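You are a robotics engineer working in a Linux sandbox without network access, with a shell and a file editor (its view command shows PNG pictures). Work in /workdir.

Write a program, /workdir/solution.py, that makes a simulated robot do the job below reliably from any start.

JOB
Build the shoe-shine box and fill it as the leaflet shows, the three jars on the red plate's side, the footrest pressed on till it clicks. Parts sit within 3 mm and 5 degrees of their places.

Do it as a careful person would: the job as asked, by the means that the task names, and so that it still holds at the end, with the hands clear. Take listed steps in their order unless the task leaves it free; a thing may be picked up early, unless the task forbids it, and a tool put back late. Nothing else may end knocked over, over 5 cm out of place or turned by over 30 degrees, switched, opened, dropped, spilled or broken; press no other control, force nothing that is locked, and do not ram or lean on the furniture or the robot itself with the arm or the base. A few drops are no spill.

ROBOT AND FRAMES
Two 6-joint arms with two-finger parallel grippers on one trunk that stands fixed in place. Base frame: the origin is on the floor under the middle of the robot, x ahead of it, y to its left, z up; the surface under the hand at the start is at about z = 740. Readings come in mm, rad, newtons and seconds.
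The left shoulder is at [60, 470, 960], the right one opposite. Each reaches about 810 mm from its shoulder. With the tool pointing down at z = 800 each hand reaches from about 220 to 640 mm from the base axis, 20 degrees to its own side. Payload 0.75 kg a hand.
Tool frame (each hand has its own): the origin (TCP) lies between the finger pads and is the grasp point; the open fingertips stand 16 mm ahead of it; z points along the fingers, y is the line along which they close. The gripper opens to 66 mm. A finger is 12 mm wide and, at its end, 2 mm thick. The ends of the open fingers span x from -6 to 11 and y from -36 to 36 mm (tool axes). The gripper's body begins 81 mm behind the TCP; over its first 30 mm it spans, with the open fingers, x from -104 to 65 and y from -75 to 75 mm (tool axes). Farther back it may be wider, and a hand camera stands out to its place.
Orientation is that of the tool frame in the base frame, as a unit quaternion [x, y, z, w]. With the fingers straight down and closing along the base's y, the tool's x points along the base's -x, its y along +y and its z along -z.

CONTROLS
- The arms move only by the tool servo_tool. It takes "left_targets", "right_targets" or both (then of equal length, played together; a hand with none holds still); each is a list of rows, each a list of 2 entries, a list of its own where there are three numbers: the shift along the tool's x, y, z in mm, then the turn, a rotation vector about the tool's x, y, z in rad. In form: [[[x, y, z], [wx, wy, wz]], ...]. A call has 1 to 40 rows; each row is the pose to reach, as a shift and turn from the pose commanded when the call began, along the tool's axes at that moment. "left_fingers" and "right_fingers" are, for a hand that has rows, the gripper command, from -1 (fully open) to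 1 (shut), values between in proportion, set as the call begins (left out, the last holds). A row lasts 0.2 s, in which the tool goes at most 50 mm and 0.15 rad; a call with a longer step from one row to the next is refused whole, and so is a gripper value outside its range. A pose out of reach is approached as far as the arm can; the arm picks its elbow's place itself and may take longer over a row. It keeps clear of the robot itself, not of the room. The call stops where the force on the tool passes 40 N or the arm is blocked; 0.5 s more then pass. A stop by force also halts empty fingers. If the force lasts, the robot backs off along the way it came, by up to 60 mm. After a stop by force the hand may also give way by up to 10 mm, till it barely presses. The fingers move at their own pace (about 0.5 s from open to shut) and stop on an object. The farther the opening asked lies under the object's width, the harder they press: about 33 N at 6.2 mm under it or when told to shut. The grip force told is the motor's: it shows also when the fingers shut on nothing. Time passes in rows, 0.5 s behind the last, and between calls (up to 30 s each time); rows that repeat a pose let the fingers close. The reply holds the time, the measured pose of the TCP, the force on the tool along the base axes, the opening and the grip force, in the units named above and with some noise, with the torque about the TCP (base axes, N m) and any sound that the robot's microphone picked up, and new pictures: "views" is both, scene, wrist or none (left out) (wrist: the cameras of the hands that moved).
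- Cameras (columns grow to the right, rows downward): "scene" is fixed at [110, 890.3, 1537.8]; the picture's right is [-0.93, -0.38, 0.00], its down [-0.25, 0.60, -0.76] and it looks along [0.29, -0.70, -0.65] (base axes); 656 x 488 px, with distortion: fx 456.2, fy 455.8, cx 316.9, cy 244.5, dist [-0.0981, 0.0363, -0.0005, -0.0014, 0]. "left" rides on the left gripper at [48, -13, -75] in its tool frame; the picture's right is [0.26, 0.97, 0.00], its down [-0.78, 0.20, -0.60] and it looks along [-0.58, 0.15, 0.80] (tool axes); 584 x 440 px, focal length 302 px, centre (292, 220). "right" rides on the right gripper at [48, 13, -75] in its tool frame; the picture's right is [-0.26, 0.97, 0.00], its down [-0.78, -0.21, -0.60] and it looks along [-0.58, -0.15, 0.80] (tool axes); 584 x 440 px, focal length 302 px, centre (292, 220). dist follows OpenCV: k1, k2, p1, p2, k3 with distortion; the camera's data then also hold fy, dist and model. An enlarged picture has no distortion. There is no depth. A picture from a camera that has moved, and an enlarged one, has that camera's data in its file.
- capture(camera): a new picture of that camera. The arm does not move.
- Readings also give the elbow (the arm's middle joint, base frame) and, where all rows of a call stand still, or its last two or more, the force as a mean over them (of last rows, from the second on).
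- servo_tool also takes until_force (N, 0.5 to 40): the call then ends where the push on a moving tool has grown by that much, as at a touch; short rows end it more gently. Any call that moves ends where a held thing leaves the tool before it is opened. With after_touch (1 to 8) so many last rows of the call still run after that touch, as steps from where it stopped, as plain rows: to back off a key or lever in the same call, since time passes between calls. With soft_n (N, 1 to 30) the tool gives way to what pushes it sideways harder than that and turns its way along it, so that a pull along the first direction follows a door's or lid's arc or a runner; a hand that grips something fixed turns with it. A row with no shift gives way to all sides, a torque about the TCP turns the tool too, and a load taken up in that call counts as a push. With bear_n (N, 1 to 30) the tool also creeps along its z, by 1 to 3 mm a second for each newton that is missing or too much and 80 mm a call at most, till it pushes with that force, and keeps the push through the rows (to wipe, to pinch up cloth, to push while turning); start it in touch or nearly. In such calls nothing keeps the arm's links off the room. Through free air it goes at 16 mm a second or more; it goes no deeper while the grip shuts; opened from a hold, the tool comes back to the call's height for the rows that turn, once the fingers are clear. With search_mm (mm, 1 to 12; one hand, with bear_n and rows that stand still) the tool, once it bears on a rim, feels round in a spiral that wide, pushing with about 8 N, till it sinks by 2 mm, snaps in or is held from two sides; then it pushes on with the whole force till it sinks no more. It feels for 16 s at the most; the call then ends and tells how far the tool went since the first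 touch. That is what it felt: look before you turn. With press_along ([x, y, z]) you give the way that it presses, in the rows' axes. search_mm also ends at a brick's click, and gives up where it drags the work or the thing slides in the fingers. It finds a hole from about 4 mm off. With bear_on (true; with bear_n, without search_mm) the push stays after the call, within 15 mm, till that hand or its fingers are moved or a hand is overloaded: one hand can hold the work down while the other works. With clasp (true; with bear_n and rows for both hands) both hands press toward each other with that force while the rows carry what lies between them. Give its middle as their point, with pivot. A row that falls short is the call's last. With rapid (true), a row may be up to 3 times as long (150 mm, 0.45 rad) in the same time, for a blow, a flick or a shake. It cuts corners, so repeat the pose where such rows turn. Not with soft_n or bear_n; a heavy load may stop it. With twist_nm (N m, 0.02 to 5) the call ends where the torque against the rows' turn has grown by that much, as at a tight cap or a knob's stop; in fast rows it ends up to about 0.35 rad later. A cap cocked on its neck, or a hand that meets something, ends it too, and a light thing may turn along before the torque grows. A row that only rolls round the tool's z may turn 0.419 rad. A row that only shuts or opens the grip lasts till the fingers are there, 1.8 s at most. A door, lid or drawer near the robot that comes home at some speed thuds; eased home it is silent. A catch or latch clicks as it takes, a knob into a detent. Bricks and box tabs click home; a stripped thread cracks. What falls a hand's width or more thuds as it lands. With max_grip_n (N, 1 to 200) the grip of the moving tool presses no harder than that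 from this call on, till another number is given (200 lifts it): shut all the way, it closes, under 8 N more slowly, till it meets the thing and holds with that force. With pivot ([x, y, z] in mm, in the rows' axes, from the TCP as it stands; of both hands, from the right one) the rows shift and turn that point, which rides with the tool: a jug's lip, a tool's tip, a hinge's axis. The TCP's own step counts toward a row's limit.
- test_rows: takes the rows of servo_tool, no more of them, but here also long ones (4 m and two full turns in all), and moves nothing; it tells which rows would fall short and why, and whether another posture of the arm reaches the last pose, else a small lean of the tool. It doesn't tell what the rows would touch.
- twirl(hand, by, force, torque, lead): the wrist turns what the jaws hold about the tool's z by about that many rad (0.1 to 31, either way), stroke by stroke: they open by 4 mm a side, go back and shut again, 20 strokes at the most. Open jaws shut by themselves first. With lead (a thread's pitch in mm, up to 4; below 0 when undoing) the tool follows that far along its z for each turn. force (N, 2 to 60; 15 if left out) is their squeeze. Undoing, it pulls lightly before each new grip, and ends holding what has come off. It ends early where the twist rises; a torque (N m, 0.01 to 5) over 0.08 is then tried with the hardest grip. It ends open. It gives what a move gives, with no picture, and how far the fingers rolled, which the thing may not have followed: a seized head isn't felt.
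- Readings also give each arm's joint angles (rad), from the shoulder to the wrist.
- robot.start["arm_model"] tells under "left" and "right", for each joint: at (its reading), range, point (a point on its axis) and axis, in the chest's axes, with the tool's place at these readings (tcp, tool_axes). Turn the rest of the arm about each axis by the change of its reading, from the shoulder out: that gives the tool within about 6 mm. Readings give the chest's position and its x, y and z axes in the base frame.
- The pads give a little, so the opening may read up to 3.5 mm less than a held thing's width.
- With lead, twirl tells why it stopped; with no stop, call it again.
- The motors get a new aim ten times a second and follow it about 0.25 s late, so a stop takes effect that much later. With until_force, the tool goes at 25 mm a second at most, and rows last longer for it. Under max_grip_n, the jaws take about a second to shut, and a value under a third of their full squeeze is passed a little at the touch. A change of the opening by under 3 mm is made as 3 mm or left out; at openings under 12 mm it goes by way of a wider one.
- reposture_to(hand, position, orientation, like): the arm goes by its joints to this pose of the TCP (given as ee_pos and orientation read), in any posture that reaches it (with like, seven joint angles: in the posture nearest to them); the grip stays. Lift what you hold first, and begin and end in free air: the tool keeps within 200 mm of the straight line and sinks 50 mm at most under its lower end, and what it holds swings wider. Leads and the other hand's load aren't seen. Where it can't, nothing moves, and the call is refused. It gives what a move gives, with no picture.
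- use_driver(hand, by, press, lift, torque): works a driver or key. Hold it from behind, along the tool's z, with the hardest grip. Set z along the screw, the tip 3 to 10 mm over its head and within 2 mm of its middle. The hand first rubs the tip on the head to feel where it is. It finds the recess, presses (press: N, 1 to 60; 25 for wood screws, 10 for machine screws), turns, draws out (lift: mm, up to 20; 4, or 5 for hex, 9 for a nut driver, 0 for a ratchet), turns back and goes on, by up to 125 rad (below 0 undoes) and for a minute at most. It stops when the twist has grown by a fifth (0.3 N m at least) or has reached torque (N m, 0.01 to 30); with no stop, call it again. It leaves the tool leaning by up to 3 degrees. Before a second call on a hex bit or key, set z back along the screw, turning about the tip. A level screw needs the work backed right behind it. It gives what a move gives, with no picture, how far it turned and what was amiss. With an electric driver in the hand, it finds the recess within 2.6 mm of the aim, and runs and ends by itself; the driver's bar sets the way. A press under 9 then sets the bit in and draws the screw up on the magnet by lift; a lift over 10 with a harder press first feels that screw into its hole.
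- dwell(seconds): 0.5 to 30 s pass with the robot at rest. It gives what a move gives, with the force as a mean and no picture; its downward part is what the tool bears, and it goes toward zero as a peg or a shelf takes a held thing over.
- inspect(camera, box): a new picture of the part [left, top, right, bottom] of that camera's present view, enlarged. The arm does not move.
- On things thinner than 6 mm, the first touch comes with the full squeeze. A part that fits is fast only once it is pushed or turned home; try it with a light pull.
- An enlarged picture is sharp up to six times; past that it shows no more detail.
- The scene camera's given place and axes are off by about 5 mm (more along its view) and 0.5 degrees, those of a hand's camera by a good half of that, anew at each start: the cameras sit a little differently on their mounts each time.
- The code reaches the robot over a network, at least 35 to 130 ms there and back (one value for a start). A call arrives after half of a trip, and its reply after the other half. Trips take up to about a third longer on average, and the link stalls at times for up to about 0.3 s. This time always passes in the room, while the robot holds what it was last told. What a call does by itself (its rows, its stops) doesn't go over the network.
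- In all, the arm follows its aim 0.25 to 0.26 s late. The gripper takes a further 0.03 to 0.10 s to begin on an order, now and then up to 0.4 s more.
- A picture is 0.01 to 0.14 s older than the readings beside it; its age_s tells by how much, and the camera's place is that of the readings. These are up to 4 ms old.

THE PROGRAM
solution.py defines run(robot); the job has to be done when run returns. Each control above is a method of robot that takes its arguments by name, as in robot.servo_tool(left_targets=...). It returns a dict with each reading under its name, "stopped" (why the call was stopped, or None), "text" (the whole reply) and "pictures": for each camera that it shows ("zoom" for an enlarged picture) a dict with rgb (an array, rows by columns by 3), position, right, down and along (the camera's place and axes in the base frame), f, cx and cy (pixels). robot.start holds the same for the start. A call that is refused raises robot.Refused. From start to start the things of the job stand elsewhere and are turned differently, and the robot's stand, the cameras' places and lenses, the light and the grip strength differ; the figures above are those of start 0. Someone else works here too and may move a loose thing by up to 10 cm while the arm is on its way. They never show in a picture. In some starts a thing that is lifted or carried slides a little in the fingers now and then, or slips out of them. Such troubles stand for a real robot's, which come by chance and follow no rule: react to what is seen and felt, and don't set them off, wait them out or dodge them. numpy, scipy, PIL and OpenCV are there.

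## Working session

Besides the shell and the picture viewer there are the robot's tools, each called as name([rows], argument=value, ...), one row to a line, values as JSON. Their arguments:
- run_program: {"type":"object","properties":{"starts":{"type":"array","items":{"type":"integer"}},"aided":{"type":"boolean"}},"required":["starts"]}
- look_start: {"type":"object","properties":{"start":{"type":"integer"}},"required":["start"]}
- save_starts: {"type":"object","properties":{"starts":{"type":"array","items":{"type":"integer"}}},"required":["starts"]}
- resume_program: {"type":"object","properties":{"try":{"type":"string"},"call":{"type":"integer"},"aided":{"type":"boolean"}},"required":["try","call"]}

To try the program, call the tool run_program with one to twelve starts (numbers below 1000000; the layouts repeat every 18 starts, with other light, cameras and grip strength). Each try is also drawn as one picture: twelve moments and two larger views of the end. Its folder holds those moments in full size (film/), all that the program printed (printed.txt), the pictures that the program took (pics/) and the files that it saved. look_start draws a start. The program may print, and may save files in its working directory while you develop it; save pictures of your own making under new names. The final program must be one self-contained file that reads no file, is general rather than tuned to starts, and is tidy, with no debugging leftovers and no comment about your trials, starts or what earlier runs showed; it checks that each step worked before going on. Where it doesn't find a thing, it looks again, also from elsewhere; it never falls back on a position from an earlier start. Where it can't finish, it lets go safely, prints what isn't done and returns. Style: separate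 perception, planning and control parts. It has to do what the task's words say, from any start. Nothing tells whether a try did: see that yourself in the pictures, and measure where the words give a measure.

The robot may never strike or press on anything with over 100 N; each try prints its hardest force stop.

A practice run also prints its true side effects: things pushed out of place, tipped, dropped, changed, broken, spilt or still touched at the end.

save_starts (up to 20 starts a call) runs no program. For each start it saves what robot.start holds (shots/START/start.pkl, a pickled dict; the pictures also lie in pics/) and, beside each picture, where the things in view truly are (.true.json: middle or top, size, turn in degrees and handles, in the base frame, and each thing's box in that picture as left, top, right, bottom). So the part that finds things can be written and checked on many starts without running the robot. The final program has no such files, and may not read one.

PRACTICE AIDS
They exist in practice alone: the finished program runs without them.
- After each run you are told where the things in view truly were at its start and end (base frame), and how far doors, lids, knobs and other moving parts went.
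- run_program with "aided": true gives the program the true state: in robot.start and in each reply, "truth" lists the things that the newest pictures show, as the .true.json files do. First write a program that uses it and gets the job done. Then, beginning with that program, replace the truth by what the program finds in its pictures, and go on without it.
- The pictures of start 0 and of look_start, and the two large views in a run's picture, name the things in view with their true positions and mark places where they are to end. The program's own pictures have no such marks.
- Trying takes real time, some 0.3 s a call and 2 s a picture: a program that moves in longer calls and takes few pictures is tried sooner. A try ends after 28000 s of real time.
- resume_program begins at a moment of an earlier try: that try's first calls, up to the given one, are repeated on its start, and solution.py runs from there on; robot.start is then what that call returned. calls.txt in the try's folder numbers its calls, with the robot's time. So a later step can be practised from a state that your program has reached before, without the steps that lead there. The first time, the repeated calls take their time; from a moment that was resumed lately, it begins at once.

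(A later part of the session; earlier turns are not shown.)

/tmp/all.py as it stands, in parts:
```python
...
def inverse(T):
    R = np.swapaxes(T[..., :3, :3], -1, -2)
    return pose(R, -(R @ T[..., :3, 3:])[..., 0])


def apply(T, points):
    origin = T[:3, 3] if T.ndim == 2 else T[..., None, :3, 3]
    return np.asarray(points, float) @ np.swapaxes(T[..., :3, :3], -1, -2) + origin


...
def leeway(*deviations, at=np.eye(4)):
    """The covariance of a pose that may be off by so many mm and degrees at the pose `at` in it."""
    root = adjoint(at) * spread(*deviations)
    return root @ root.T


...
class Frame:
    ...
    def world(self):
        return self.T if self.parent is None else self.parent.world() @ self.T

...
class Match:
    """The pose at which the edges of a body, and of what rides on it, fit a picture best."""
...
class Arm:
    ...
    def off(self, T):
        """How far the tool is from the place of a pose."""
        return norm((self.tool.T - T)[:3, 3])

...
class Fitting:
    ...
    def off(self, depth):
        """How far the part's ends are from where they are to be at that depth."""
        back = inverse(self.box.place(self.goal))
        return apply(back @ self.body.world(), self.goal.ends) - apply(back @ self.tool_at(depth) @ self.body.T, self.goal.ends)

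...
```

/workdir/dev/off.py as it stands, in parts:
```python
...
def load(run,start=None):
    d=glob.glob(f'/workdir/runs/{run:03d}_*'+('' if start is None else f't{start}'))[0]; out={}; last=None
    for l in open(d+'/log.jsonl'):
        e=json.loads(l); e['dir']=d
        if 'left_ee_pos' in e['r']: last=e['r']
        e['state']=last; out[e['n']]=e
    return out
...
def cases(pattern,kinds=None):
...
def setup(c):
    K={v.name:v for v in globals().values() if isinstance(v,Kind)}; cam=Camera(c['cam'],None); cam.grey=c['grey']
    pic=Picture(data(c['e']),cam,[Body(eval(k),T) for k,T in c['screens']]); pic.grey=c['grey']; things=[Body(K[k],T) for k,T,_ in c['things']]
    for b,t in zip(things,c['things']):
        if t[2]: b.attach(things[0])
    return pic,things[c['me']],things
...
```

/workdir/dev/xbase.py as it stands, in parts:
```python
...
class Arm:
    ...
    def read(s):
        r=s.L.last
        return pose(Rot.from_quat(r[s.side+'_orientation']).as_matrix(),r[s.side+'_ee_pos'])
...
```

```bash
cd /workdir; cat src/e_vision.py; sed -n 112,156p src/k_moves.py
```

```text
# ======================================================================================
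# Perception: pictures, colours and edges
# ======================================================================================

REMOTE = 1000.0


def ramp(x, zero, one):
    return np.clip((x - zero) / (one - zero), 0, 1)


def colour_share(colour, tint, shaded=False):
    """How well tints (log RGB, less the table's) go with a named colour, from 0 to 1."""
    red, yellow, light = tint[..., 0] - tint[..., 1], tint[..., 1] - tint[..., 2], tint.max(-1)
    if colour == "tan":
        return ramp(yellow, 0.08, 0.16) * ramp(red, 0.0, 0.06) * ramp(yellow - 1.2 * red, -0.04, 0.04)
    if colour == "walnut":
        return (ramp(red, 0.04, 0.12) * ramp(red, 0.48, 0.40) * ramp(yellow, -0.08, 0.0)
                * ramp(yellow - 1.2 * red, 0.04, -0.04))
    if colour == "brown":
        return ramp(red, 0.35, 0.43) * ramp(red, 0.8, 0.68) * ramp(yellow, 0.06, 0.16)
    if colour == "red":
        return ramp(red, 0.5, 0.75) * ramp(yellow, 0.4, 0.25)
    if colour == "green":
        return ramp(red, -0.08, -0.2) * ramp(yellow, -0.12, -0.02)
    if colour == "blue":
        return ramp(red, -0.15, -0.3) * ramp(yellow, -0.2, -0.35)
    if colour == "black":
        return ramp(light, -0.35, -0.7) * ramp(np.abs(red), 0.28, 0.18) * ramp(yellow - red / 3, 0.14, 0.04)
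    return ramp(np.hypot(red, yellow), 0.2, 0.12) * ramp(light, *((-1.0, -0.4) if shaded else (-0.15, 0.35)))


def table_tint(pictures):
    """The log RGB of the commonest light grey in these pictures."""
    tints = np.vstack([np.log(p.smooth[::4, ::4].reshape(-1, 3) + 8) for p in pictures])
    tints = tints[tints[:, 1] > np.log(70)]
    hues, centre = np.diff(tints, axis=1), vec(0.12, -0.04)
    for radius in (0.16, 0.1, 0.07, 0.05, 0.05):
        near = norm(hues - centre, 1) < radius
        if near.any():
            centre = np.median(hues[near], axis=0)
    return np.median(tints[norm(hues - centre, 1).argsort()[:len(hues) // 6]], axis=0).astype(np.float32)


class Camera(Frame):
    def __init__(self, T, parent):
        super().__init__(T, parent)
        self.grey = np.log(np.float32([118, 133, 128]))


class View:
    """A camera with its lens, and the robot's own parts that may screen things from it."""

    def __init__(self, camera, screens, focal=FOCAL, centre=PICTURE_SIZE / 2, size=PICTURE_SIZE):
        self.camera, self.screens = camera, screens
        self.focal, self.centre, self.size = focal, centre - 0.5, size

    def project(self, points):
        """Pixels and depths of points in the base frame."""
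        local = apply(inverse(self.camera.world()), points)
        depth = np.maximum(local[..., 2], 1e-3)
        return local[..., :2] / depth[..., None] * self.focal + self.centre, depth

    def holds(self, pixels, border=4):
        return ((pixels > border) & (pixels < self.size - 1 - border)).all(-1)

    def touches(self, body):
        """Whether some of a body may lie in the view."""
        middle = apply(inverse(self.camera.world()) @ body.world(), body.shape.middle)
        slopes = np.r_[-self.centre, self.size - self.centre] / self.focal
        beyond = (np.tile(middle[:2], 2) - slopes * middle[2]) * (-1, -1, 1, 1) / np.hypot(1, slopes)
        return beyond.max() < body.shape.radius

    def frame(self, points):
        """The part of the view to enlarge for some points, or None if the whole does as well."""
        pixels, depth = self.project(points)
        pixels = pixels[self.holds(pixels) & (depth > 15)]
        if not len(pixels):
            return None
        share = max(0.25, ((np.ptp(pixels, axis=0) + 50 * self.focal / depth.mean()) / self.size).max())
        half = share * self.size / 2
        middle = np.clip((pixels.min(0) + pixels.max(0)) / 2, half, self.size - half)
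        return np.r_[middle - half, middle + half].round().astype(int).tolist() if share < 0.75 else None

    def shows(self, points, blockers, but=None):
        """Which of the points are in sight."""
        pixels, depth = self.project(points)
        seen = self.holds(pixels) & (depth > 15)
        seen[seen] = ~hidden(points[seen], self.camera.world()[:3, 3],
                             [b for b in blockers + self.screens if b is not but])
        return seen


class Picture(View):
    def __init__(self, data, camera, screens):
        self.smooth = cv2.GaussianBlur(np.asarray(data["rgb"], np.float32), (0, 0), 0.7)
        self.grain = 0.3 + 2.0 * float(np.median(np.abs(np.diff(self.smooth[::3], axis=1))))
        super().__init__(camera, screens, data["f"], vec(data["cx"], data["cy"]), vec(*self.smooth.shape[1::-1]))
        self.relight(camera.grey)

    def keep(self, belief):
        """Cuts the picture loose from the moving camera, so that it can be used later on."""
        still = Camera(np.eye(4), self.camera)
        belief.add(still, np.zeros(6))
        belief.attach(still, None)
        self.camera = still
        self.screens = [Body(b.kind, inverse(still.world()) @ b.world(), still) for b in self.screens]
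        return self

    def sight(self, bodies):
        """For each pixel, the depth of the nearest of some bodies as a share of REMOTE, or 1."""
        pixels = np.stack(np.meshgrid(*(np.arange(1.5, n, 4) for n in self.size)), -1)
        rays = np.dstack([(pixels - self.centre) / self.focal, np.ones(pixels.shape[:2])])
        T = self.camera.world()
        points, shares = apply(T, REMOTE * rays.reshape(-1, 3)), np.ones(rays.size // 3, np.float32)
        for body, back, near in rays_near(points, T[:3, 3], bodies):
            free = body.shape.free_share(apply(back, points[near]), apply(back, T[:3, 3]))
            shares[near] = np.minimum(shares[near], free)
        shares = cv2.erode(shares.reshape(rays.shape[:2]).clip(0, 1), np.ones((3, 3), np.uint8))
        return cv2.resize(shares, self.smooth.shape[1::-1], interpolation=cv2.INTER_NEAREST)

    def beside(self, bodies):
        """Which pixels show none of the bodies."""
        return self.sight(bodies) >= 1

    def unscreened(self):
        return self.beside(self.screens)

    def sample(self, pixels):
        pixels = pixels.astype(np.float32)
        return cv2.remap(self.smooth, pixels[..., 0], pixels[..., 1], cv2.INTER_CUBIC,
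                         borderMode=cv2.BORDER_REPLICATE).clip(0, None)

    def relight(self, grey):
        """Takes the table's usual tint in this camera, and allows for this picture's exposure."""
        tints = np.log(self.smooth[::4, ::4].reshape(-1, 3) + 8) - grey
        table = tints[(norm(np.diff(tints), 1) < 0.06) & (np.abs(tints[:, 1]) < 0.45), 1]
        self.grey = grey + np.float32(np.median(table) if len(table) > 0.1 * len(tints) else 0)

    def tint(self, rgb):
        return np.log(rgb + 8) - self.grey


def rays_near(points, eye, bodies):
    """For each body that some of the rays from the eye to the points pass: it, its inverse pose, those rays."""
    rays = points - eye
    for body in bodies:
        T = body.world()
        middle = apply(T, body.shape.middle) - eye
        along = np.clip(rays @ middle / (rays * rays).sum(1), 0, 1)
        near = np.flatnonzero(norm(along[:, None] * rays - middle, 1) < body.shape.radius)
        if len(near):
            yield body, inverse(T), near


def hidden(points, eye, blockers):
    """Which points have one of the blockers between them and the eye."""
    result = np.zeros(len(points), bool)
    for body, back, near in rays_near(points, eye, blockers):
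        near = near[~result[near]]
        result[near] = body.shape.crossing(apply(back, points[near]), apply(back, eye)) > 1.5
    return result


class Edges:
    """Samples along the edges of a body that a picture should show, and how they would shift
    in it with a move of the body's `carrier`."""

    def __init__(self, picture, body, blockers, carrier):
        self.picture, self.kind = picture, body.kind
        T, camera = body.world(), picture.camera.world()
        eye = apply(inverse(T), camera[:3, 3])
        points, tangents, outward, edge = body.shape.contour(eye)
        pixels, depth = picture.project(apply(T, points))
        along = (picture.project(apply(T, points + 0.1 * tangents))[0] - pixels) * 10
        length = norm(along, 1)
        length *= picture.holds(pixels) & (depth > 15) & (length > 0.25 * picture.focal / depth)
        density = 1.2 / np.sqrt(np.bincount(edge, length)[edge] + 10)
        k = np.flatnonzero(np.diff(np.floor(np.cumsum(length * density) + 0.5), prepend=0))
        k = k[body.shape.crossing(points[k] + 0.05 * outward[k], eye) < 0.3]
        if body.kind.round:
            beyond = body.shape.crossing(points[k] + 0.3 * outward[k], 2 * points[k] - eye)
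            k = k[(beyond < 0.3) | (k < len(body.shape.points))]
        k = k[picture.shows(apply(T, points[k]), blockers, body)]

        self.points, self.pixels, self.edge, self.scale = points[k], pixels[k], edge[k], picture.focal / depth[k]
        self.along = unit(along[k])
        across = self.along[:, ::-1] * (-1, 1)
        ray = (self.pixels - picture.centre) / picture.focal
        slope = np.c_[across, -(across * ray).sum(1)] * self.scale[:, None] @ camera[:3, :3].T @ T[:3, :3]
        sign = np.where((slope * outward[k]).sum(1, keepdims=True) < 0, -1, 1)
        self.across = sign * across
        self.J = sign * np.c_[slope, np.cross(self.points, slope)] @ adjoint(inverse(T) @ carrier.world())
        self.bias = 0.2 ** 2 + ((body.kind.roughness + 0.13 * (carrier is not body)) * self.scale) ** 2

    def __len__(self):
        return len(self.edge)

    def promise(self):
        """The information about the body's pose that these edges would give."""
        weight = 1 / (np.bincount(self.edge)[self.edge] * self.bias + 0.5 ** 2)
        return self.J.T @ (self.J * weight[:, None])

    def crowded(self):
        """Which samples have another edge so close beside them that the two blur into one."""
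        apart = self.pixels[:, None] - self.pixels
        return ((np.abs((apart * self.across).sum(2)) < 2.5) & (np.abs((apart * self.along).sum(2)) < 10)
                & (np.abs(self.across @ self.across.T) > 0.95) & (self.edge[:, None] != self.edge)).any(1)

    def steps(self, reach, shifts=0.0):
        """Offsets across each sample, every half pixel, and how clear a step of colour lies there."""
        pad = 6
        offsets = np.arange(-2 * reach - pad - 1, 2 * reach + pad + 2) / 2
        line = self.pixels[:, None] + np.add.outer(shifts, offsets)[..., None] * self.across[:, None]
        rgb = sum(self.picture.sample(line + t * self.along[:, None]) for t in (-1.5, 0, 1.5)) / 3
        slope = norm(rgb[:, 2:] - rgb[:, :-2], 2)
        before, peak, after = (slope[:, pad + k:slope.shape[1] - pad + k] for k in (-1, 0, 1))
        rise = peak - 0.6 * np.minimum(slope[:, :-2 * pad], slope[:, 2 * pad:])
        inside = rgb[:, pad - 3:-pad - 5]
        faint = self.picture.grain + 0.012 * inside.mean(2)
        clear = ramp(rise / faint, 0.7, 2.5) * (0.7 + 0.3 * ramp(rise / faint, 2.5, 10))
        clear *= (peak > before) & (peak >= after)
        coloured = (self.points[:, 2:] > self.kind.band[0]) & (self.points[:, 2:] < self.kind.band[1])
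        share = colour_share(self.kind.colour, self.picture.tint(inside), shaded=True)
        clear *= 0.3 + 0.7 * np.sqrt(np.where(coloured, share, 0.55))
        summit = 0.25 * (before - after) / np.minimum(before - 2 * peak + after, -1e-6)
        return offsets[pad + 1:-pad - 1] + summit, clear

    def nearest(self, reach, shifts):
        """The offset of the likeliest step near each shifted sample, and its weight."""
        offsets, clear = self.steps(reach, shifts)
        best = (clear * np.exp(-0.5 * (offsets / (0.5 * reach)) ** 2)).argmax(1)
        rows = np.arange(len(self))
        return offsets[rows, best].clip(-reach, reach), clear[rows, best]


def consensus(J, clear, reach, rng):
    """The unit-normal errors x at which most samples, shifted by J x pixels, meet a step."""
    x = rng.normal(size=(1500, J.shape[1])) * 1.2
    x[0] = 0
    rows = np.arange(len(J)) * (clear.shape[1] + 2)
    worth = min(1.0, 60 / len(J))
    shape = np.linalg.inv(np.linalg.cholesky(J.T @ J / len(J) + np.eye(J.shape[1]) * reach ** 2 / 200))
    for width in np.geomspace(max(reach / 7, 1.0), 0.7, 5):
        radius = int(4 * width)
        padded = np.pad(clear, ((0, 0), (radius, radius)))
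        score = np.max([padded[:, k:k + clear.shape[1]] * np.exp(-0.5 * ((k - radius) / (2 * width)) ** 2)
                        for k in range(2 * radius + 1)], axis=0)
        score = np.pad(score, ((0, 0), (1, 1))).ravel().astype(np.float32)
        columns = (2 * (x @ J.T + reach) + 1.5).clip(0, clear.shape[1] + 1).astype(int)
        order = np.argsort(0.5 * (x * x).sum(1) - worth * score[rows + columns].sum(1))
        best = x[order[:40]]
        x = np.repeat(best, 20, axis=0) + rng.normal(size=(800, J.shape[1])) @ shape * (0.5 * width)
        x[:40] = best
    return best[0]


class Match:
    """The pose at which the edges of a body, and of what rides on it, fit a picture best."""

    def __init__(self, body, picture, doubt, things, start=None):
        self.body, self.picture, self.things = body, picture, things
        self.start = self.T = body.world() if start is None else start
        self.information, self.pull = np.zeros((6, 6)), np.zeros(6)
        self.support, self.count, self.strain = 0.0, 0, 0.0
        values, vectors = np.linalg.eigh(doubt)
        self.root = vectors * np.sqrt(values.clip(1e-12, None))
        self.x, self.edges, self.traced = np.zeros(6), [], None
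        for reach in self._search():
            self._refine(reach)

    @property
    def good(self):
        """Whether more of the edges fit than would by chance."""
        return self.count >= 12 and self.strain < 6 and self.support > self.body.kind.chance + self.count ** -0.5

    def detail_evidence(self):
        """How much the picture speaks for the details that tell the body from its look-alike turns."""
        if not self.support:
            return 0.0
        telling = self.body.kind.details.query(self._gather(lambda edges: edges.points))[0] < 0.01
        return (self.fits[telling] - 0.35).sum()

    def _trace(self):
        """Finds the edges anew if the body has moved much; gives how far it has moved since."""
        if self.traced is not None:
            moved = untwist(inverse(self.traced) @ self.T)
            if norm(moved[:3]) + norm(moved[3:]) * self.body.shape.radius < 1.5:
                return moved
        kept, self.traced = self.body.T, self.T
        self.body.put(self.T)
        members = [self.body] + [b for b in self.things if b.parent is self.body]
        found = [Edges(self.picture, b, self.things, self.body) for b in members if self.picture.touches(b)]
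        self.body.T = kept
        self.edges = [edges for edges in found if len(edges)]
        self.count = sum(map(len, self.edges))
        return np.zeros(6)

    def _gather(self, what):
        return np.concatenate([what(edges) for edges in self.edges])

    def _move(self, x):
        self.x, self.strain = x, float(norm(x))
        self.T = self.start @ twist(self.root @ x)

    def _search(self):
        self._trace()
        if self.count < 6:
            return ()
        J = self._gather(lambda edges: edges.J) @ self.root
        reach = int(min(3 * np.percentile(norm(J, 1), 90) + 2, 70))
        if reach <= 3:
            return 3, 2
        some = slice(None, None, 1 + self.count // 220)
        clear = self._gather(lambda edges: edges.steps(reach)[1])
        self._move(consensus(J[some], clear[some], reach, np.random.default_rng(0)))
        return (5, 3, 2) if reach > 12 else (3, 2)

    def _refine(self, reach):
        moved = self._trace()
        if not self.count:
            self.support = 0.0
            return
        J, scale = self._gather(lambda edges: edges.J), self._gather(lambda edges: edges.scale)
        reach = int(reach * max(1, np.median(scale) / 3))
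        offsets, clear = self._gather(lambda edges: np.c_[edges.nearest(reach, edges.J @ moved)]).T
        noise = self._gather(lambda edges: 0.35 + 0.6 * edges.crowded)
        labels = np.concatenate([edges.edge + 10000 * n for n, edges in enumerate(self.edges)])
        member = (labels == np.unique(labels)[:, None]).astype(float)
        bias = member @ self._gather(lambda edges: edges.bias) / member.sum(1)
        A, step = np.c_[J, offsets], np.zeros(6)
        for width in np.geomspace(reach, 1.0, 4):
            misfit = (offsets - J @ self.root @ step) / np.maximum(width, 2 * np.sqrt(bias @ member))
            weight = clear / (1 + misfit ** 2) ** 2 / noise ** 2
            sums = (member * weight) @ A
            normal = A.T @ (A * weight[:, None]) - sums.T @ (sums / (member @ weight + 1 / bias)[:, None])
            step = np.linalg.solve(self.root.T @ normal[:6, :6] @ self.root + np.eye(6),
                                   self.root.T @ normal[:6, 6] - self.x)
        self.fits = clear * np.exp(-0.5 * misfit ** 2)
        self.support = float(self.fits.mean())
        self.information = normal[:6, :6]
        self.pull = normal[:6, 6] - self.information @ self.root @ step
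        self._move(self.x + step)
        for arm in self.arms:
            shots = self.survey_shots(arm)
            arm.camera.grey = table_tint([picture for _, picture in shots])
            for _, picture in shots:
                picture.relight(arm.camera.grey)
            for (_, picture), finger in itertools.product(shots[:2], arm.fingers.values()):
                self.scene.see(finger, picture, least=0.45)
            self.calibrate(arm, shots, floor_known=bool(pictures))
            pictures += [picture for _, picture in shots]
        self.scene.find_kit(pictures)
        self.scene.floor.misses = 0
        for picture in pictures:
            self.belief.remove(picture.camera)
        return pictures

    def collect(self, postures):
        """Pictures to keep, from the postures `postures(arm)` of each free arm."""
        return [picture.keep(self.belief) for arm in self.arms if arm.held is None
                for picture in self.shoot(arm, postures(arm))]

    def search(self, place, hints, thorough=False):
        """Checks the things round a place and looks for the missing ones: there, then all over the table."""
        scene, pictures = self.scene, self.collect(lambda arm: self.planner.overviews(arm, place))
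        scene.review(pictures)
        dump((self, pictures), 'search%d.pkl' % REC.n)
        if not thorough:
            scene.find_strays(pictures, (place[:2] - 170, place[:2] + 170), 0.4, hints)
        if thorough or scene.missing(NEEDED):
            more = self.collect(lambda arm: survey_postures(arm.side) + self.planner.rng.normal(size=6) * 0.05)
            scene.review(more)
            pictures += more
            dump((self, pictures), 'search%d.pkl' % REC.n)
            scene.find_strays(pictures, TABLE_AREA, 0.28, hints)
        say('searched', {k.name: n for k, n in scene.missing(NEEDED).items()}, [(b.kind.name, untwist(b.world())) for b in scene.things[-1:]])
        for picture in pictures:
            self.belief.remove(picture.camera)

    def find_plate(self):
        """Looks at the floor's near side, and turns its frame so that the red plate is at -y."""
        floor = self.scene.floor
        if floor.world()[0, 1] < 0:
            self.belief.turn(floor, pose(rot_z(np.pi)))
        side = np.array([(x, -98, z) for x in np.linspace(-35, 35, 15) for z in (-5, -8, -11)])
        for arm, back in itertools.product(self.arms, (60, 30)):
            spot = apply(floor.world(), (0, -98, 0)) + (-back, -40 * HANDED[arm.side], 150)
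```

```bash
cd /workdir; cat dev/off.py dev/show.py dev/x5.py dev/x6.py; cat dev/rec.py | head -60; grep -h -A8 '"footrest' shots/0/pics/*scene.true.json | head -30
```

```text
# offline helpers on top of the real code
import glob,json,pickle,sys,time
exec(compile(''.join(open(f).read() for f in sorted(glob.glob('/workdir/src/*.py'))),'/tmp/all.py','exec'))
open('/tmp/all.py','w').write(''.join(open(f).read() for f in sorted(glob.glob('/workdir/src/*.py'))))
np.set_printoptions(suppress=True,linewidth=200,precision=2)
def load(run,start=None):
    d=glob.glob(f'/workdir/runs/{run:03d}_*'+('' if start is None else f't{start}'))[0]; out={}; last=None
    for l in open(d+'/log.jsonl'):
        e=json.loads(l); e['dir']=d
        if 'left_ee_pos' in e['r']: last=e['r']
        e['state']=last; out[e['n']]=e
    return out
def data(e):
    cam=list(e['r']['pics'])[0]; p=dict(e['r']['pics'][cam]); p['rgb']=cv2.imread(f"{e['dir']}/p{e['n']:04d}_{cam}.png")[:,:,::-1]; return p
def draw(pic,bodies,blockers,k=1,text='',gain=1.3):
    im=(255*(pic.smooth.clip(0,255)/255.)**(1/gain)).astype(np.uint8)[:,:,::-1].copy()
    if k!=1: im=cv2.resize(im,None,fx=k,fy=k,interpolation=cv2.INTER_CUBIC)
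    for b in bodies:
        E=Edges(pic,b,b.world(),blockers)
        if not len(E): continue
        o,c=E.nearest(2)
        for u,t,a,w in zip(E.pixels,E.along,o,c):
            p,q=[tuple((((u+s*1.2*t+.5)*k-.5)*16).round().astype(int)) for s in(-1,1)]
            cv2.line(im,p,q,(0,255,255) if abs(a)<1 and w>.3 else (255,0,255),1,cv2.LINE_8,4)
    cv2.putText(im,text,(3,14),0,0.5,(255,255,255)); return im
def sheet(ims,cols=3,name='a'):
    h=max(i.shape[0] for i in ims); w=max(i.shape[1] for i in ims); W=np.zeros((h*((len(ims)+cols-1)//cols),w*cols,3),np.uint8)
    for k,i in enumerate(ims): W[h*(k//cols):h*(k//cols)+i.shape[0],w*(k%cols):w*(k%cols)+i.shape[1]]=i
    cv2.imwrite(f'/workdir/dev/v/{name}.png',W)
def truth(start):
    seen={}
    for c in ['scene','left','right']:
        for t in json.load(open(f'/workdir/shots/{start%18}/pics/000_{c}.true.json'))['things']: seen[(t['name'],tuple(t['centre']))]=t
    return list(seen.values())
class Fake:
    Refused=Exception
    def __init__(s,r): s.start=r
exec(open('/workdir/dev/rec.py').read().split('def checkpoint')[0])
def cases(pattern,kinds=None):
    for d in sorted(glob.glob('/workdir/runs/'+pattern)):
        if not os.path.exists(d+'/cases.pkl'): continue
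        f=open(d+'/cases.pkl','rb'); L={}
        for l in open(d+'/log.jsonl'):
            if '"pics": {"' in l: e=json.loads(l); e['dir']=d; L[e['n']]=e
        while 1:
            try: c=pickle.load(f)
            except EOFError: break
            if c['n'] in L and c['me']>=0 and (kinds is None or any(k in c['kind'] for k in kinds)): c['e']=L[c['n']]; c['id']='%s:%d'%(d.split('start')[-1],c['n']); c['zoom']=c['e']['call']=='inspect'; yield c
def setup(c):
    K={v.name:v for v in globals().values() if isinstance(v,Kind)}; cam=Camera(c['cam'],None); cam.grey=c['grey']
    pic=Picture(data(c['e']),cam,[Body(eval(k),T) for k,T in c['screens']]); pic.grey=c['grey']; things=[Body(K[k],T) for k,T,_ in c['things']]
    for b,t in zip(things,c['things']):
        if t[2]: b.attach(things[0])
    return pic,things[c['me']],things
def crop(pic,m,k=330,text='',marks=True):
    px=np.vstack([e.pixels for e in m.edges]); c=(px.min(0)+px.max(0))/2; s=k/(np.ptp(px,axis=0).max()*1.25+10); A=np.array([[s,0,k/2-s*c[0]],[0,s,k/2-s*c[1]]])
    im=cv2.warpAffine((255*(pic.smooth.clip(0,255)/255.)**.65).astype(np.uint8)[:,:,::-1],A,(k,k),flags=cv2.INTER_CUBIC)
    for u,t,w in zip(px,np.vstack([e.along for e in m.edges]),m.fits if marks else []):
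        p,q=[tuple(((A@np.r_[u+g*1.5/s*t,1])*16).round().astype(int)) for g in(-1,1)]; cv2.line(im,p,q,(0,255,255) if w>.3 else (255,0,255),1,cv2.LINE_8,4)
    cv2.putText(im,text,(3,14),0,.45,(255,255,255)); return im
# show.py scale cols RUN:START:n[r][@x,y,w]...   (pictures with the fitted edges) -> dev/v/a.png ; later args may give n only
import sys,glob,pickle,cv2,numpy as np
k,cols=float(sys.argv[1]),int(sys.argv[2]); ims=[]
for a in sys.argv[3:]:
    if ':' in a:
        run,start,a=a.split(':'); d=glob.glob(f'/workdir/runs/{int(run):03d}_*t{start}')+glob.glob(f'/workdir/runs/{int(run):03d}_*t{start}_*'); d=d[0]; E=[]
        try:
            f=open(d+'/edges.pkl','rb')
            while 1: E.append(pickle.load(f))
        except (EOFError,FileNotFoundError): pass
    a,_,only=a.partition('='); a,_,box=a.partition('@'); n=int(a.rstrip('r'))
    while not glob.glob(f'{d}/p{n:04d}_*.png'): n-=1
    f=glob.glob(f'{d}/p{n:04d}_*.png')[0]; im=cv2.imread(f); o=np.zeros(2); mine=[e for e in E if e[0]==n and only in e[1]]
    if only and mine and not box:
        p=mine[-1][3][:,:2]; c=(p.min(0)+p.max(0))/2; box='%d,%d,%d'%(*c,max(np.ptp(p,axis=0)*[1.3,1.75])+20)
    if box:
        x,y,w=map(int,box.split(',')); h=w*440//584; o=np.array([x-w//2,y-h//2]); im=cv2.warpAffine(im,np.float32([[1,0,-o[0]],[0,1,-o[1]]]),(w,h))
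    s=k*584/im.shape[1]; im=(255*(cv2.resize(im,None,fx=s,fy=s,interpolation=cv2.INTER_AREA if s<1 else cv2.INTER_CUBIC)/255.)**.65).astype(np.uint8)
    for m,name,ok,e,fit in mine if not a.endswith('r') else []:
        for (u,v,tx,ty),w in zip(e,fit):
            p,q=[tuple((((np.array([u,v])-o+g*1.5/s*np.array([tx,ty])+.5)*s-.5)*16).round().astype(int)) for g in(-1,1)]
            cv2.line(im,p,q,((0,255,255) if ok else (255,255,0)) if w>.3 else (255,0,255),1,cv2.LINE_8,4)
    cv2.putText(im,d.split('start')[-1]+' '+f.split('/')[-1][1:-4],(3,14),0,.5,(255,255,255)); ims.append(im)
h=max(i.shape[0] for i in ims); w=max(i.shape[1] for i in ims); W=np.zeros((h*((len(ims)+cols-1)//cols),w*cols,3),np.uint8)
for j,i in enumerate(ims): W[h*(j//cols):h*(j//cols)+i.shape[0],w*(j%cols):w*(j%cols)+i.shape[1]]=i
cv2.imwrite('/workdir/dev/v/a.png',W)

def resume(robot,ck):
    Recorder(robot,int(ck[-8:-4])); M=undump('/workdir/runs/'+ck)
    for a in M.arms: a.__dict__.setdefault('shut',a.held is not None)
    M.__dict__.setdefault('patience',30); M.rig.__dict__.setdefault('clicks',0); M.planner.__dict__.setdefault('whim',0.); M.planner.__dict__.setdefault('daring',0.)
    if not hasattr(M.scene,'rack'): M.scene.rack=[Body(RACK,b.T) for b in M.scene.things if b.kind in BOARDS and b.parent is None]
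    old=M.box; M.box=Box(M.scene); M.transfer=None if not any(a.held for a in M.arms) else M.transfer
    for g,o in zip(M.box.goals,old.goals):
        g.body=o.body
        if g.body: g.body.seat,g.body.play=g.T,g.play
        if M.transfer and M.transfer.goal is o: M.transfer.goal=g
    return M
def guarded(M,*steps):
    try:
        try:
            for s in steps: s()
        except Setback as e: print('Stopped:',e); checkpoint(M,'FAIL '+repr(e))
        M.finish()
    except Enough: print('enough')
    except Exception as e:
        checkpoint(M,'CRASH '+repr(e)); print(''.join(traceback.format_exc().splitlines(True)[-9:]))

def run(robot):
    if isinstance(robot,globals().get('Mock',int)):
        M=resume(robot,'scenes/%s_ck0000.pkl'%sys.argv[1]); guarded(M,M.find_plate,lambda:M.persist(M.make_room),M.build)
    else:
        M=Builder(Recorder(robot)); guarded(M,M.prepare,M.build)


# ---- dev only: records calls and pictures, checkpoints
import json, time, pickle, os, sys, traceback
np.set_printoptions(suppress=True, linewidth=200, precision=2)
REC = None
class Recorder:
    def __init__(s, robot, first=0):
        global REC; REC = s
        s.r = robot; s.n = first; s.f = open('log.jsonl', 'w'); s.start = robot.start; s.Refused = robot.Refused; s.t = robot.start.get('t', 0)
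        s.rec('start', {}, robot.start)
    def rec(s, name, kw, r):
        d = {k: v for k, v in r.items() if k not in ('pictures', 'arm_model')}; s.t = r.get('t', s.t)
        if name != 'start':
          for c, p in r.get('pictures', {}).items():
            cv2.imwrite(f'p{s.n:04d}_{c}.png', p['rgb'][:, :, ::-1], [cv2.IMWRITE_PNG_COMPRESSION, 1])
        d['pics'] = {c: {k: v for k, v in p.items() if k != 'rgb'} for c, p in r.get('pictures', {}).items()}
        s.f.write(json.dumps(dict(n=s.n, wall=time.time(), cpu=time.process_time(), call=name, kw=kw, r=d), default=lambda o: o.tolist()) + '\n'); s.f.flush()
        if r.get('stopped') or any('out of reach' in k or 'sound' in k or 'heard' in k for k in r):
            say('  !', name, r.get('stopped'), {k: str(v)[:90] for k, v in r.items() if 'out of reach' in k or 'sound' in k or 'heard' in k})
    def __getattr__(s, name):
        if name.startswith('__'): raise AttributeError(name)
        def f(**kw):
            try: r = getattr(s.r, name)(**kw)
            except s.Refused as e: say('  ! refused', name, str(e)[:200]); raise
            s.n += 1; s.rec(name, kw, r); return r
        return f
def say(*a):
    with open('say.txt', 'a') as f: print('[%d]' % REC.n, *a, file=f)
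def _named():
    d = {id(v): k for k, v in globals().items() if isinstance(v, (type, Kind, Shape))}
    for k, v in list(globals().items()):
        if isinstance(v, Kind): d[id(v.shape)] = k + '.shape'
    for g in (-1, 1): d[id(FINGER[g])] = 'FINGER[%d]' % g; d[id(FINGER[g].shape)] = 'FINGER[%d].shape' % g
    d[id(REC)] = 'REC'
    return d
def dump(obj, name):
    d = _named()
    class P(pickle.Pickler):
        def persistent_id(s, o): return d.get(id(o))
    with open(name, 'wb') as f: P(f).dump(obj)
def undump(name):
    class U(pickle.Unpickler):
        def persistent_load(s, k): return eval(k, globals())
    return U(open(name, 'rb')).load()
def checkpoint(obj, what=''):
    dump(obj, 'ck%04d.pkl' % REC.n); say('CHECKPOINT', what, 't=%.0f' % REC.t)
LAST = int(os.environ.get('LAST', 99))
class Enough(BaseException): pass
def progress(M):
    g = M.transfer.goal if M.transfer else None
    checkpoint(M, (g.kind.name + str((untwist(inverse(g.T) @ g.body.T) / spread(1, 1, 1, 1, 1, 1)).round(1)) if g and g.body else '?') + ' cpu %.0f' % time.process_time())
    if sum(g.body is not None for g in M.box.goals) >= LAST: raise Enough
_see = Scene.see
def _logged_see(self, body, picture, slack=None, starts=(), least=0.0):
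    if not isinstance(picture.camera.parent, type(None)):
        with open('cases.pkl', 'ab') as f: pickle.dump(dict(n=REC.n, kind=body.kind.name, me=self.things.index(body) if body in self.things else -1, cam=picture.camera.world(), grey=picture.grey, doubt=self.belief.doubt(body, picture.camera), slack=slack, held=body.parent is not None and body.parent is not self.floor, things=[(b.kind.name, b.world(), b.parent is self.floor) for b in self.things], screens=[(_named()[id(b.kind)], b.world()) for b in picture.screens]), f)
    T0 = body.world().copy(); sd = np.sqrt(np.diag(self.belief.doubt(body, picture.camera))); got = []
    _M = Match.__init__
    def spy(m, *a, **k): _M(m, *a, **k); got.append(m)
```

```bash
cd /workdir; cat > dev/r1.py <<'E'
exec(open('/workdir/dev/off.py').read())
C=[c for c in cases('03[01]*',['footrest']) if c['zoom']]
print(len(C))
out=[]
for c in C:
    pic,b,things=setup(c)
    m=Match(b,pic,c['doubt']+leeway(1,1,1,1,1,1),things)
    eye=apply(inverse(m.T),pic.camera.world()[:3,3])
    print(c['id'],c['held'],'%.2f'%m.support,m.count,eye.round(0),'f %.0f'%pic.focal)
E
python3 dev/r1.py; python3 -c "
import json
for t in json.load(open('/workdir/shots/0/pics/000_scene.true.json'))['things']:
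    if 'foot' in t['name'] or 'handle' in t['name']: print(t)"
```

```text
39
29:992 True 0.58 213 [  48. -262.  150.] f 578
29:994 True 0.61 152 [ -64. -184.   97.] f 468
29:996 True 0.63 231 [ -65. -181.  149.] f 465
29:1019 True 0.46 269 [ 124. -150.  116.] f 541
29:1022 True 0.49 273 [ 125. -150.  132.] f 549
29:1024 True 0.64 93 [  64. -164.    2.] f 407
29:1030 True 0.66 100 [  58. -169.   10.] f 412
29:1038 False 0.44 224 [  75. -157.   26.] f 404
40:1137 True 0.56 289 [-114. -100.  160.] f 563
40:1140 True 0.57 295 [-115.  -99.  179.] f 573
40:1142 True 0.68 143 [ -91. -147.   -2.] f 438
40:1152 True 0.70 85 [ -92. -153.    7.] f 440
40:1158 False 0.78 100 [ -93. -155.    9.] f 437
37:1092 True 0.58 118 [ -58. -161.   50.] f 412
37:1098 False 0.54 210 [ -55. -161.   54.] f 405
49:990 True 0.56 300 [-125.  -98.  165.] f 580
49:993 True 0.57 297 [-122.  -97.  182.] f 563
49:995 True 0.54 229 [ -70. -193.  120.] f 485
49:1006 True 0.55 224 [ -68. -195.  129.] f 500
49:1015 True 0.55 226 [ -67. -203.  125.] f 505
49:1017 True 0.57 75 [ -56. -170.    7.] f 431
49:1022 True 0.69 69 [ -58. -166.    4.] f 427
49:1028 True 0.74 68 [ -58. -166.    4.] f 427
49:1038 True 0.75 68 [ -57. -168.    4.] f 428
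49:1040 True 0.40 273 [  81. -211.   92.] f 560
49:1048 True 0.52 286 [  79. -213.   83.] f 558
49:1059 True 0.53 280 [  80. -215.   79.] f 563
49:1064 True 0.57 313 [-121.  -96.  157.] f 570
49:1067 True 0.56 310 [-122.  -96.  177.] f 561
49:1069 True 0.55 216 [ -17. -208.  115.] f 471
49:1075 True 0.57 217 [ -15. -205.  129.] f 470
49:1081 False 0.14 318 [ -13. -208.  111.] f 470
49:1083 False 0.14 87 [ -68. -158.   11.] f 416
52:1056 True 0.47 313 [-123.  -94.  157.] f 558
52:1059 True 0.49 306 [-120.  -95.  174.] f 540
52:1061 True 0.50 216 [  37. -203.  114.] f 454
52:1072 True 0.48 212 [  39. -202.  125.] f 458
52:1077 True 0.50 212 [  37. -202.  128.] f 459
52:1083 False 0.50 295 [  36. -203.  127.] f 450
{'name': 'handle board', 'centre': [453.0, 553.0, 813.0], 'size': [247.0, 10.0, 135.0], 'yaw': -1.0, 'tilt': 0, 'foot_top_z': [746.0, 881.0], 'box': [159, 354, 278, 435]}
```

```bash
cd /workdir; python3 dev/show.py 1.25 2 30:40:1140r 1142r 31:49:1022r 1048r
```

```text
(no output)
```

View /workdir/dev/v/a.png

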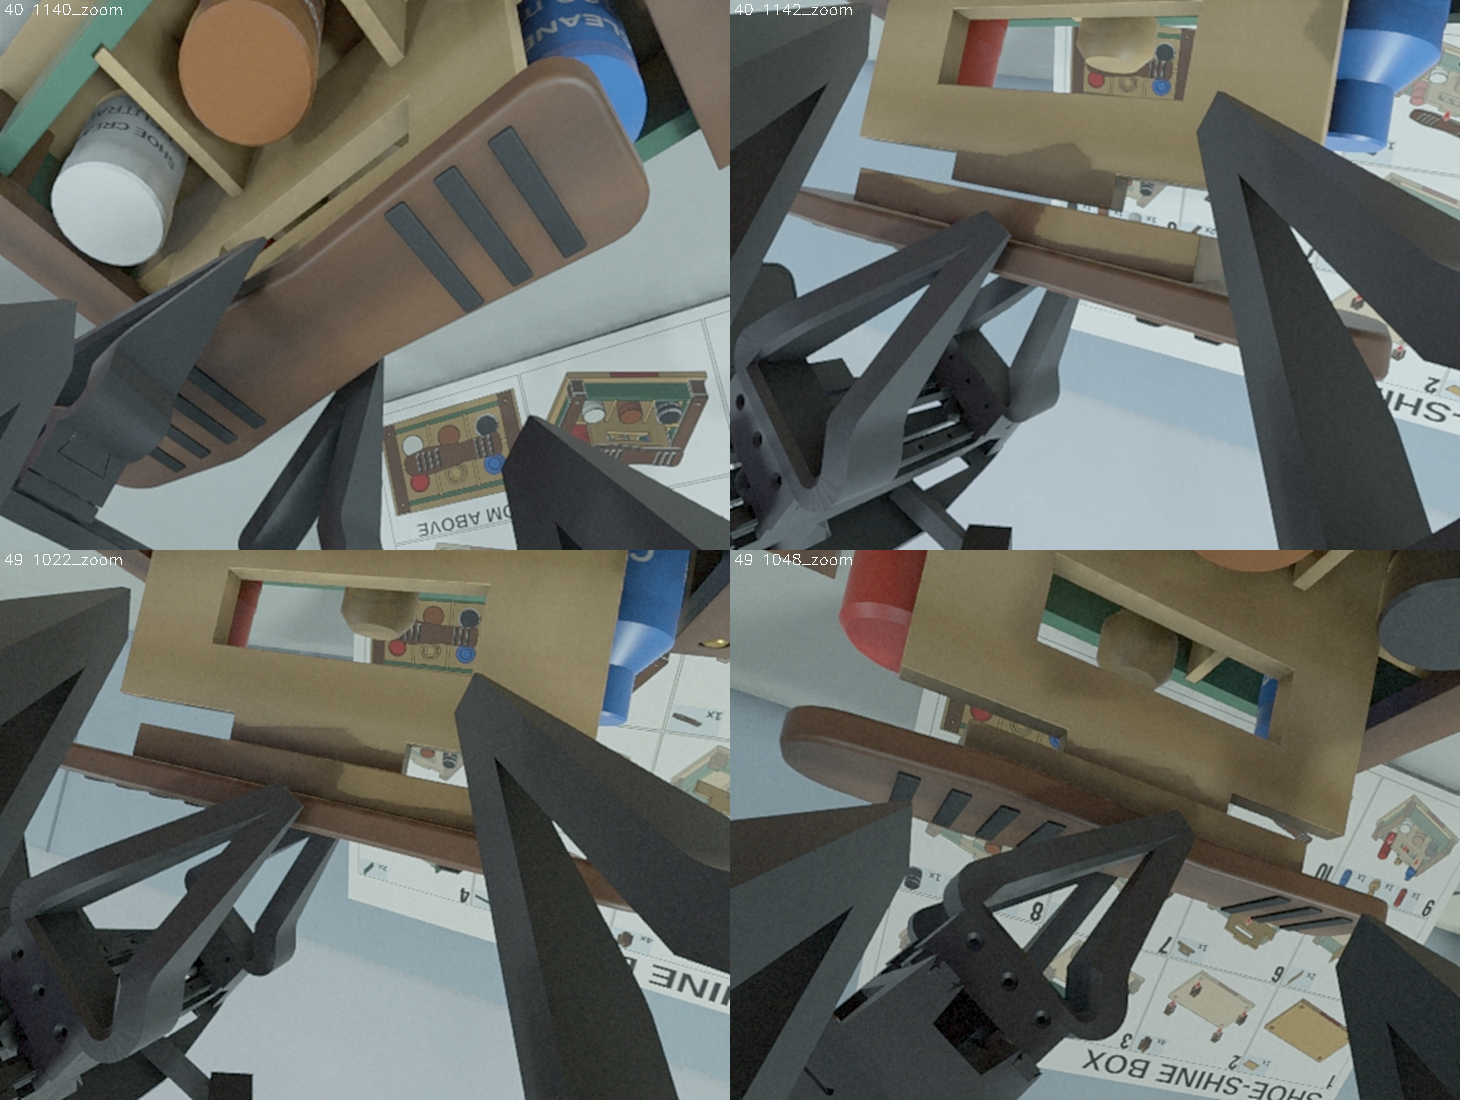

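```bash
cd /workdir; sed -n '/^class Shape/,$p' src/a_geometry.py; grep -h -o '{"name": "foot[^}]*}' shots/*/pics/*.true.json | head -3; python3 - <<'E'
import json,glob
for f in sorted(glob.glob('/workdir/shots/*/pics/*.true.json')):
    t=[t for t in json.load(open(f))['things'] if 'foot' in t['name']]
    if t: print(t[0]); break
E
```

```text
class Shape:
    """The edges of a thing, as points with tangents, and its volume, as convex solids."""

    def __init__(self):
        self.points = np.zeros((0, 3))
        self.tangents = np.zeros((0, 3))
        self.outward = np.zeros((0, 3))
        self.edge = np.zeros(0, int)
        self.profile = None
        self.solids = []
        self.corners = []

    def _add_edge(self, points, tangents, outward):
        number = self.edge[-1] + 1 if len(self.edge) else 0
        self.points = np.vstack([self.points, points])
        self.tangents = np.vstack([self.tangents, np.broadcast_to(tangents, points.shape)])
        self.outward = np.vstack([self.outward, np.broadcast_to(outward, points.shape)])
        self.edge = np.r_[self.edge, np.full(len(points), number)]

    def line(self, a, b, outward=(0, 0, 1)):
        a, b = vec(*a), vec(*b)
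        length = norm(b - a)
        margin = min(1.0, 0.3 * length)
        along = np.linspace(margin, length - margin, max(2, int(length)))
        self._add_edge(a + along[:, None] * unit(b - a), unit(b - a), unit(outward))
        return self

    def ring(self, z, radius, x=0.0, y=0.0, facing=1.0):
        """A level circle; a radius below zero makes it the rim of a hole."""
        a = np.linspace(0, 2 * np.pi, max(24, int(6 * abs(radius))), endpoint=False)
        radial = np.c_[np.cos(a), np.sin(a), 0 * a]
        self._add_edge(vec(x, y, z) + radius * radial, np.cross(UP, radial), unit(radial + facing * UP))
        return self

    def outline(self, corners, z, facing=1.0):
        """Edges along a level polygon, whose corners run anticlockwise round the material."""
        for a, b in zip(corners, np.roll(corners, -1, axis=0)):
            self.line((*a, z), (*b, z), unit((b[1] - a[1], a[0] - b[0], 0)) + facing * UP)
        return self

    def solid(self, corners):
        corners = np.array(corners, float)
        planes = ConvexHull(corners).equations
        _, first = np.unique(planes.round(5), axis=0, return_index=True)
        self.solids.append(planes[first])
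        self.corners.append(corners)
        return self

    def block(self, box):
        return self.solid(list(itertools.product(box[0:2], box[2:4], box[4:6])))

    def lathe(self, profile):
        """A body that is round about z, from (z, radius) pairs that run from its foot to its top."""
        a = np.linspace(0, 2 * np.pi, 16, endpoint=False)
        for (z0, r0), (z1, r1) in zip(profile[:-1], profile[1:]):
            if z1 > z0:
                self.solid([(r * np.cos(t), r * np.sin(t), z) for z, r in ((z0, r0), (z1, r1)) for t in a])
        self.profile = np.array([(profile[0][0], 0), *profile, (profile[-1][0], 0)], float)
        return self

    def carved(self, add, cut=()):
        """A body of the boxes `add` less the boxes `cut`, each (x0, x1, y0, y1, z0, z1)."""
        boxes = np.array(list(add) + list(cut), float)
        grid = [np.unique(boxes[:, 2 * k:2 * k + 2]) for k in range(3)]
        full = np.zeros([len(g) - 1 for g in grid], bool)
        for n, box in enumerate(boxes):
            full[tuple(slice(*np.searchsorted(grid[k], box[2 * k:2 * k + 2])) for k in range(3))] = n < len(add)
        self._carved_edges(grid, np.pad(full, 1))
        self._carved_solids(grid, full)
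        return self

    def _carved_edges(self, grid, full):
        signs = np.array([[-1, -1], [-1, 1], [1, -1], [1, 1]])
        for k in range(3):
            u, v = [axis for axis in range(3) if axis != k]
            cells = full.transpose(u, v, k)
            for i, j in itertools.product(range(len(grid[u])), range(len(grid[v]))):
                around = [tuple(c) for c in cells[i:i + 2, j:j + 2, 1:-1].reshape(4, -1).T]
                start = 0
                for filled, run in itertools.groupby(around):
                    end = start + len(list(run))
                    if sum(filled) == 1:
                        a, b, outward = np.zeros((3, 3))
                        a[[u, v, k]] = grid[u][i], grid[v][j], grid[k][start]
                        b[[u, v, k]] = grid[u][i], grid[v][j], grid[k][end]
                        outward[[u, v]] = -signs[filled.index(True)]
                        self.line(a, b, outward)
                    start = end

    def _carved_solids(self, grid, full):
        todo = full.copy()
        while todo.any():
            low = np.argwhere(todo)[0]
            span = np.array([low, low + 1])
            for k, (end, step) in itertools.product(range(3), ((1, 1), (0, -1))):
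                while 0 <= span[end, k] + step <= full.shape[k]:
                    span[end, k] += step
                    if not full[tuple(map(slice, *span))].all():
                        span[end, k] -= step
                        break
            todo[tuple(map(slice, *span))] = False
            self.block([grid[k][span[end, k]] for k in range(3) for end in (0, 1)])

    def done(self):
        corners = np.vstack(self.corners)
        self.low, self.high = corners.min(0), corners.max(0)
        self.middle = (self.low + self.high) / 2
        self.radius = norm(self.high - self.low) / 2
        self.planes = np.vstack(self.solids)
        self.first_plane = np.cumsum([0] + [len(s) for s in self.solids[:-1]])
        return self

    def skin(self, spacing):
        """Points all over the surface, about `spacing` apart."""
        points = [np.vstack(self.corners)]
        for corners in self.corners:
            for a, b, c in corners[ConvexHull(corners).simplices]:
                n = int(2 * max(norm(a - b), norm(b - c), norm(a - c)) / spacing) + 1
                i, j = np.triu_indices(n + 1)
                points.append(a + np.outer(i / n, b - a) + np.outer(1 - j / n, c - a))
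        points = np.vstack(points)
        points = points[self.distance(points) > -0.01]
        return points[np.unique((points / spacing).round(), axis=0, return_index=True)[1]]

    def spots(self):
        """Some points spread evenly through the volume."""
        points = np.random.default_rng(0).uniform(self.low, self.high, (3000, 3))
        return points[self.distance(points) < 0][:120]

    def contour(self, eye):
        """Edge points, tangents, outward directions and edge numbers as seen from `eye`."""
        parts = [(self.points, self.tangents, self.outward, self.edge)]
        if self.profile is not None:
            for n, (z, r, a, along, outward) in enumerate(self._silhouette(eye)):
                radial = np.c_[np.cos(a), np.sin(a), 0 * a]
                axes = np.stack([np.broadcast_to(UP, radial.shape), radial, np.cross(UP, radial)], 2)
                points = np.outer(z, UP) + r[:, None] * radial
                parts.append((points, axes @ along, axes @ outward, np.full(len(z), 1000 + n)))
        return [np.concatenate(column) for column in zip(*parts)]

    def _silhouette(self, eye):
        """Runs of the round body's outline: heights, radii and angles, then the tangent and the
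        outward direction, each as (up, out, round)."""
        away, bearing = np.hypot(eye[0], eye[1]) + 1e-6, np.arctan2(eye[1], eye[0])
        steps = np.diff(self.profile, axis=0)
        normals = unit(steps[:, ::-1] * (-1, 1))
        level = (normals * self.profile[:-1]).sum(1) - normals[:, 0] * eye[2]
        limits = np.arccos(np.clip(level / (normals[:, 1] * away + 1e-9), -1, 1))
        for k, side in itertools.product(range(len(steps)), (-1, 1)):
            if 0 < limits[k] < np.pi and norm(steps[k]) > 3:
                along = unit(steps[k])
                z, r = (self.profile[k] + np.outer(np.arange(0.7, norm(steps[k]) - 0.5), along)).T
                yield z, r, np.full(len(z), bearing + side * limits[k]), np.r_[along, 0], np.r_[normals[k], 0]
            if k and steps[k - 1] @ normals[k] > 0:
                z, r = self.profile[k]
                low, high = sorted(limits[k - 1:k + 1])
                a = bearing + side * np.arange(low + 0.5 / r, high, 1 / r)
                yield np.full(len(a), z), np.full(len(a), r), a, UP, np.r_[unit(normals[k - 1] + normals[k]), 0]

    def _spans(self, points, eye):
        """Where, as shares of the way from each point to `eye`, that way enters and leaves each solid."""
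        a = points @ self.planes[:, :3].T + self.planes[:, 3]
        b = eye @ self.planes[:, :3].T + self.planes[:, 3]
        slope = np.where(np.abs(a - b) < 1e-9, 1e-9, a - b)
        t = a / slope
        enter = np.maximum.reduceat(np.where(slope > 0, t, 0), self.first_plane, axis=1).clip(0, None)
        leave = np.minimum.reduceat(np.where(slope < 0, t, 1), self.first_plane, axis=1).clip(None, 1)
        return enter, leave

    def crossing(self, points, eye):
        """How many mm of the way from each point to `eye` (one, or one for each) lie inside the shape."""
        enter, leave = self._spans(points, eye)
        return (leave - enter).clip(0, None).max(1) * norm(points - eye, 1)

    def free_share(self, points, eye):
        """What share of the way from `eye` to each point lies before the shape."""
        enter, leave = self._spans(points, eye)
        return 1 - np.where(leave > enter, leave, 0).max(1)

    def distance(self, points):
        """A lower bound of each point's distance from the shape, below zero inside it."""
        a = points @ self.planes[:, :3].T + self.planes[:, 3]
        return np.maximum.reduceat(a, self.first_plane, axis=1).min(1)
```

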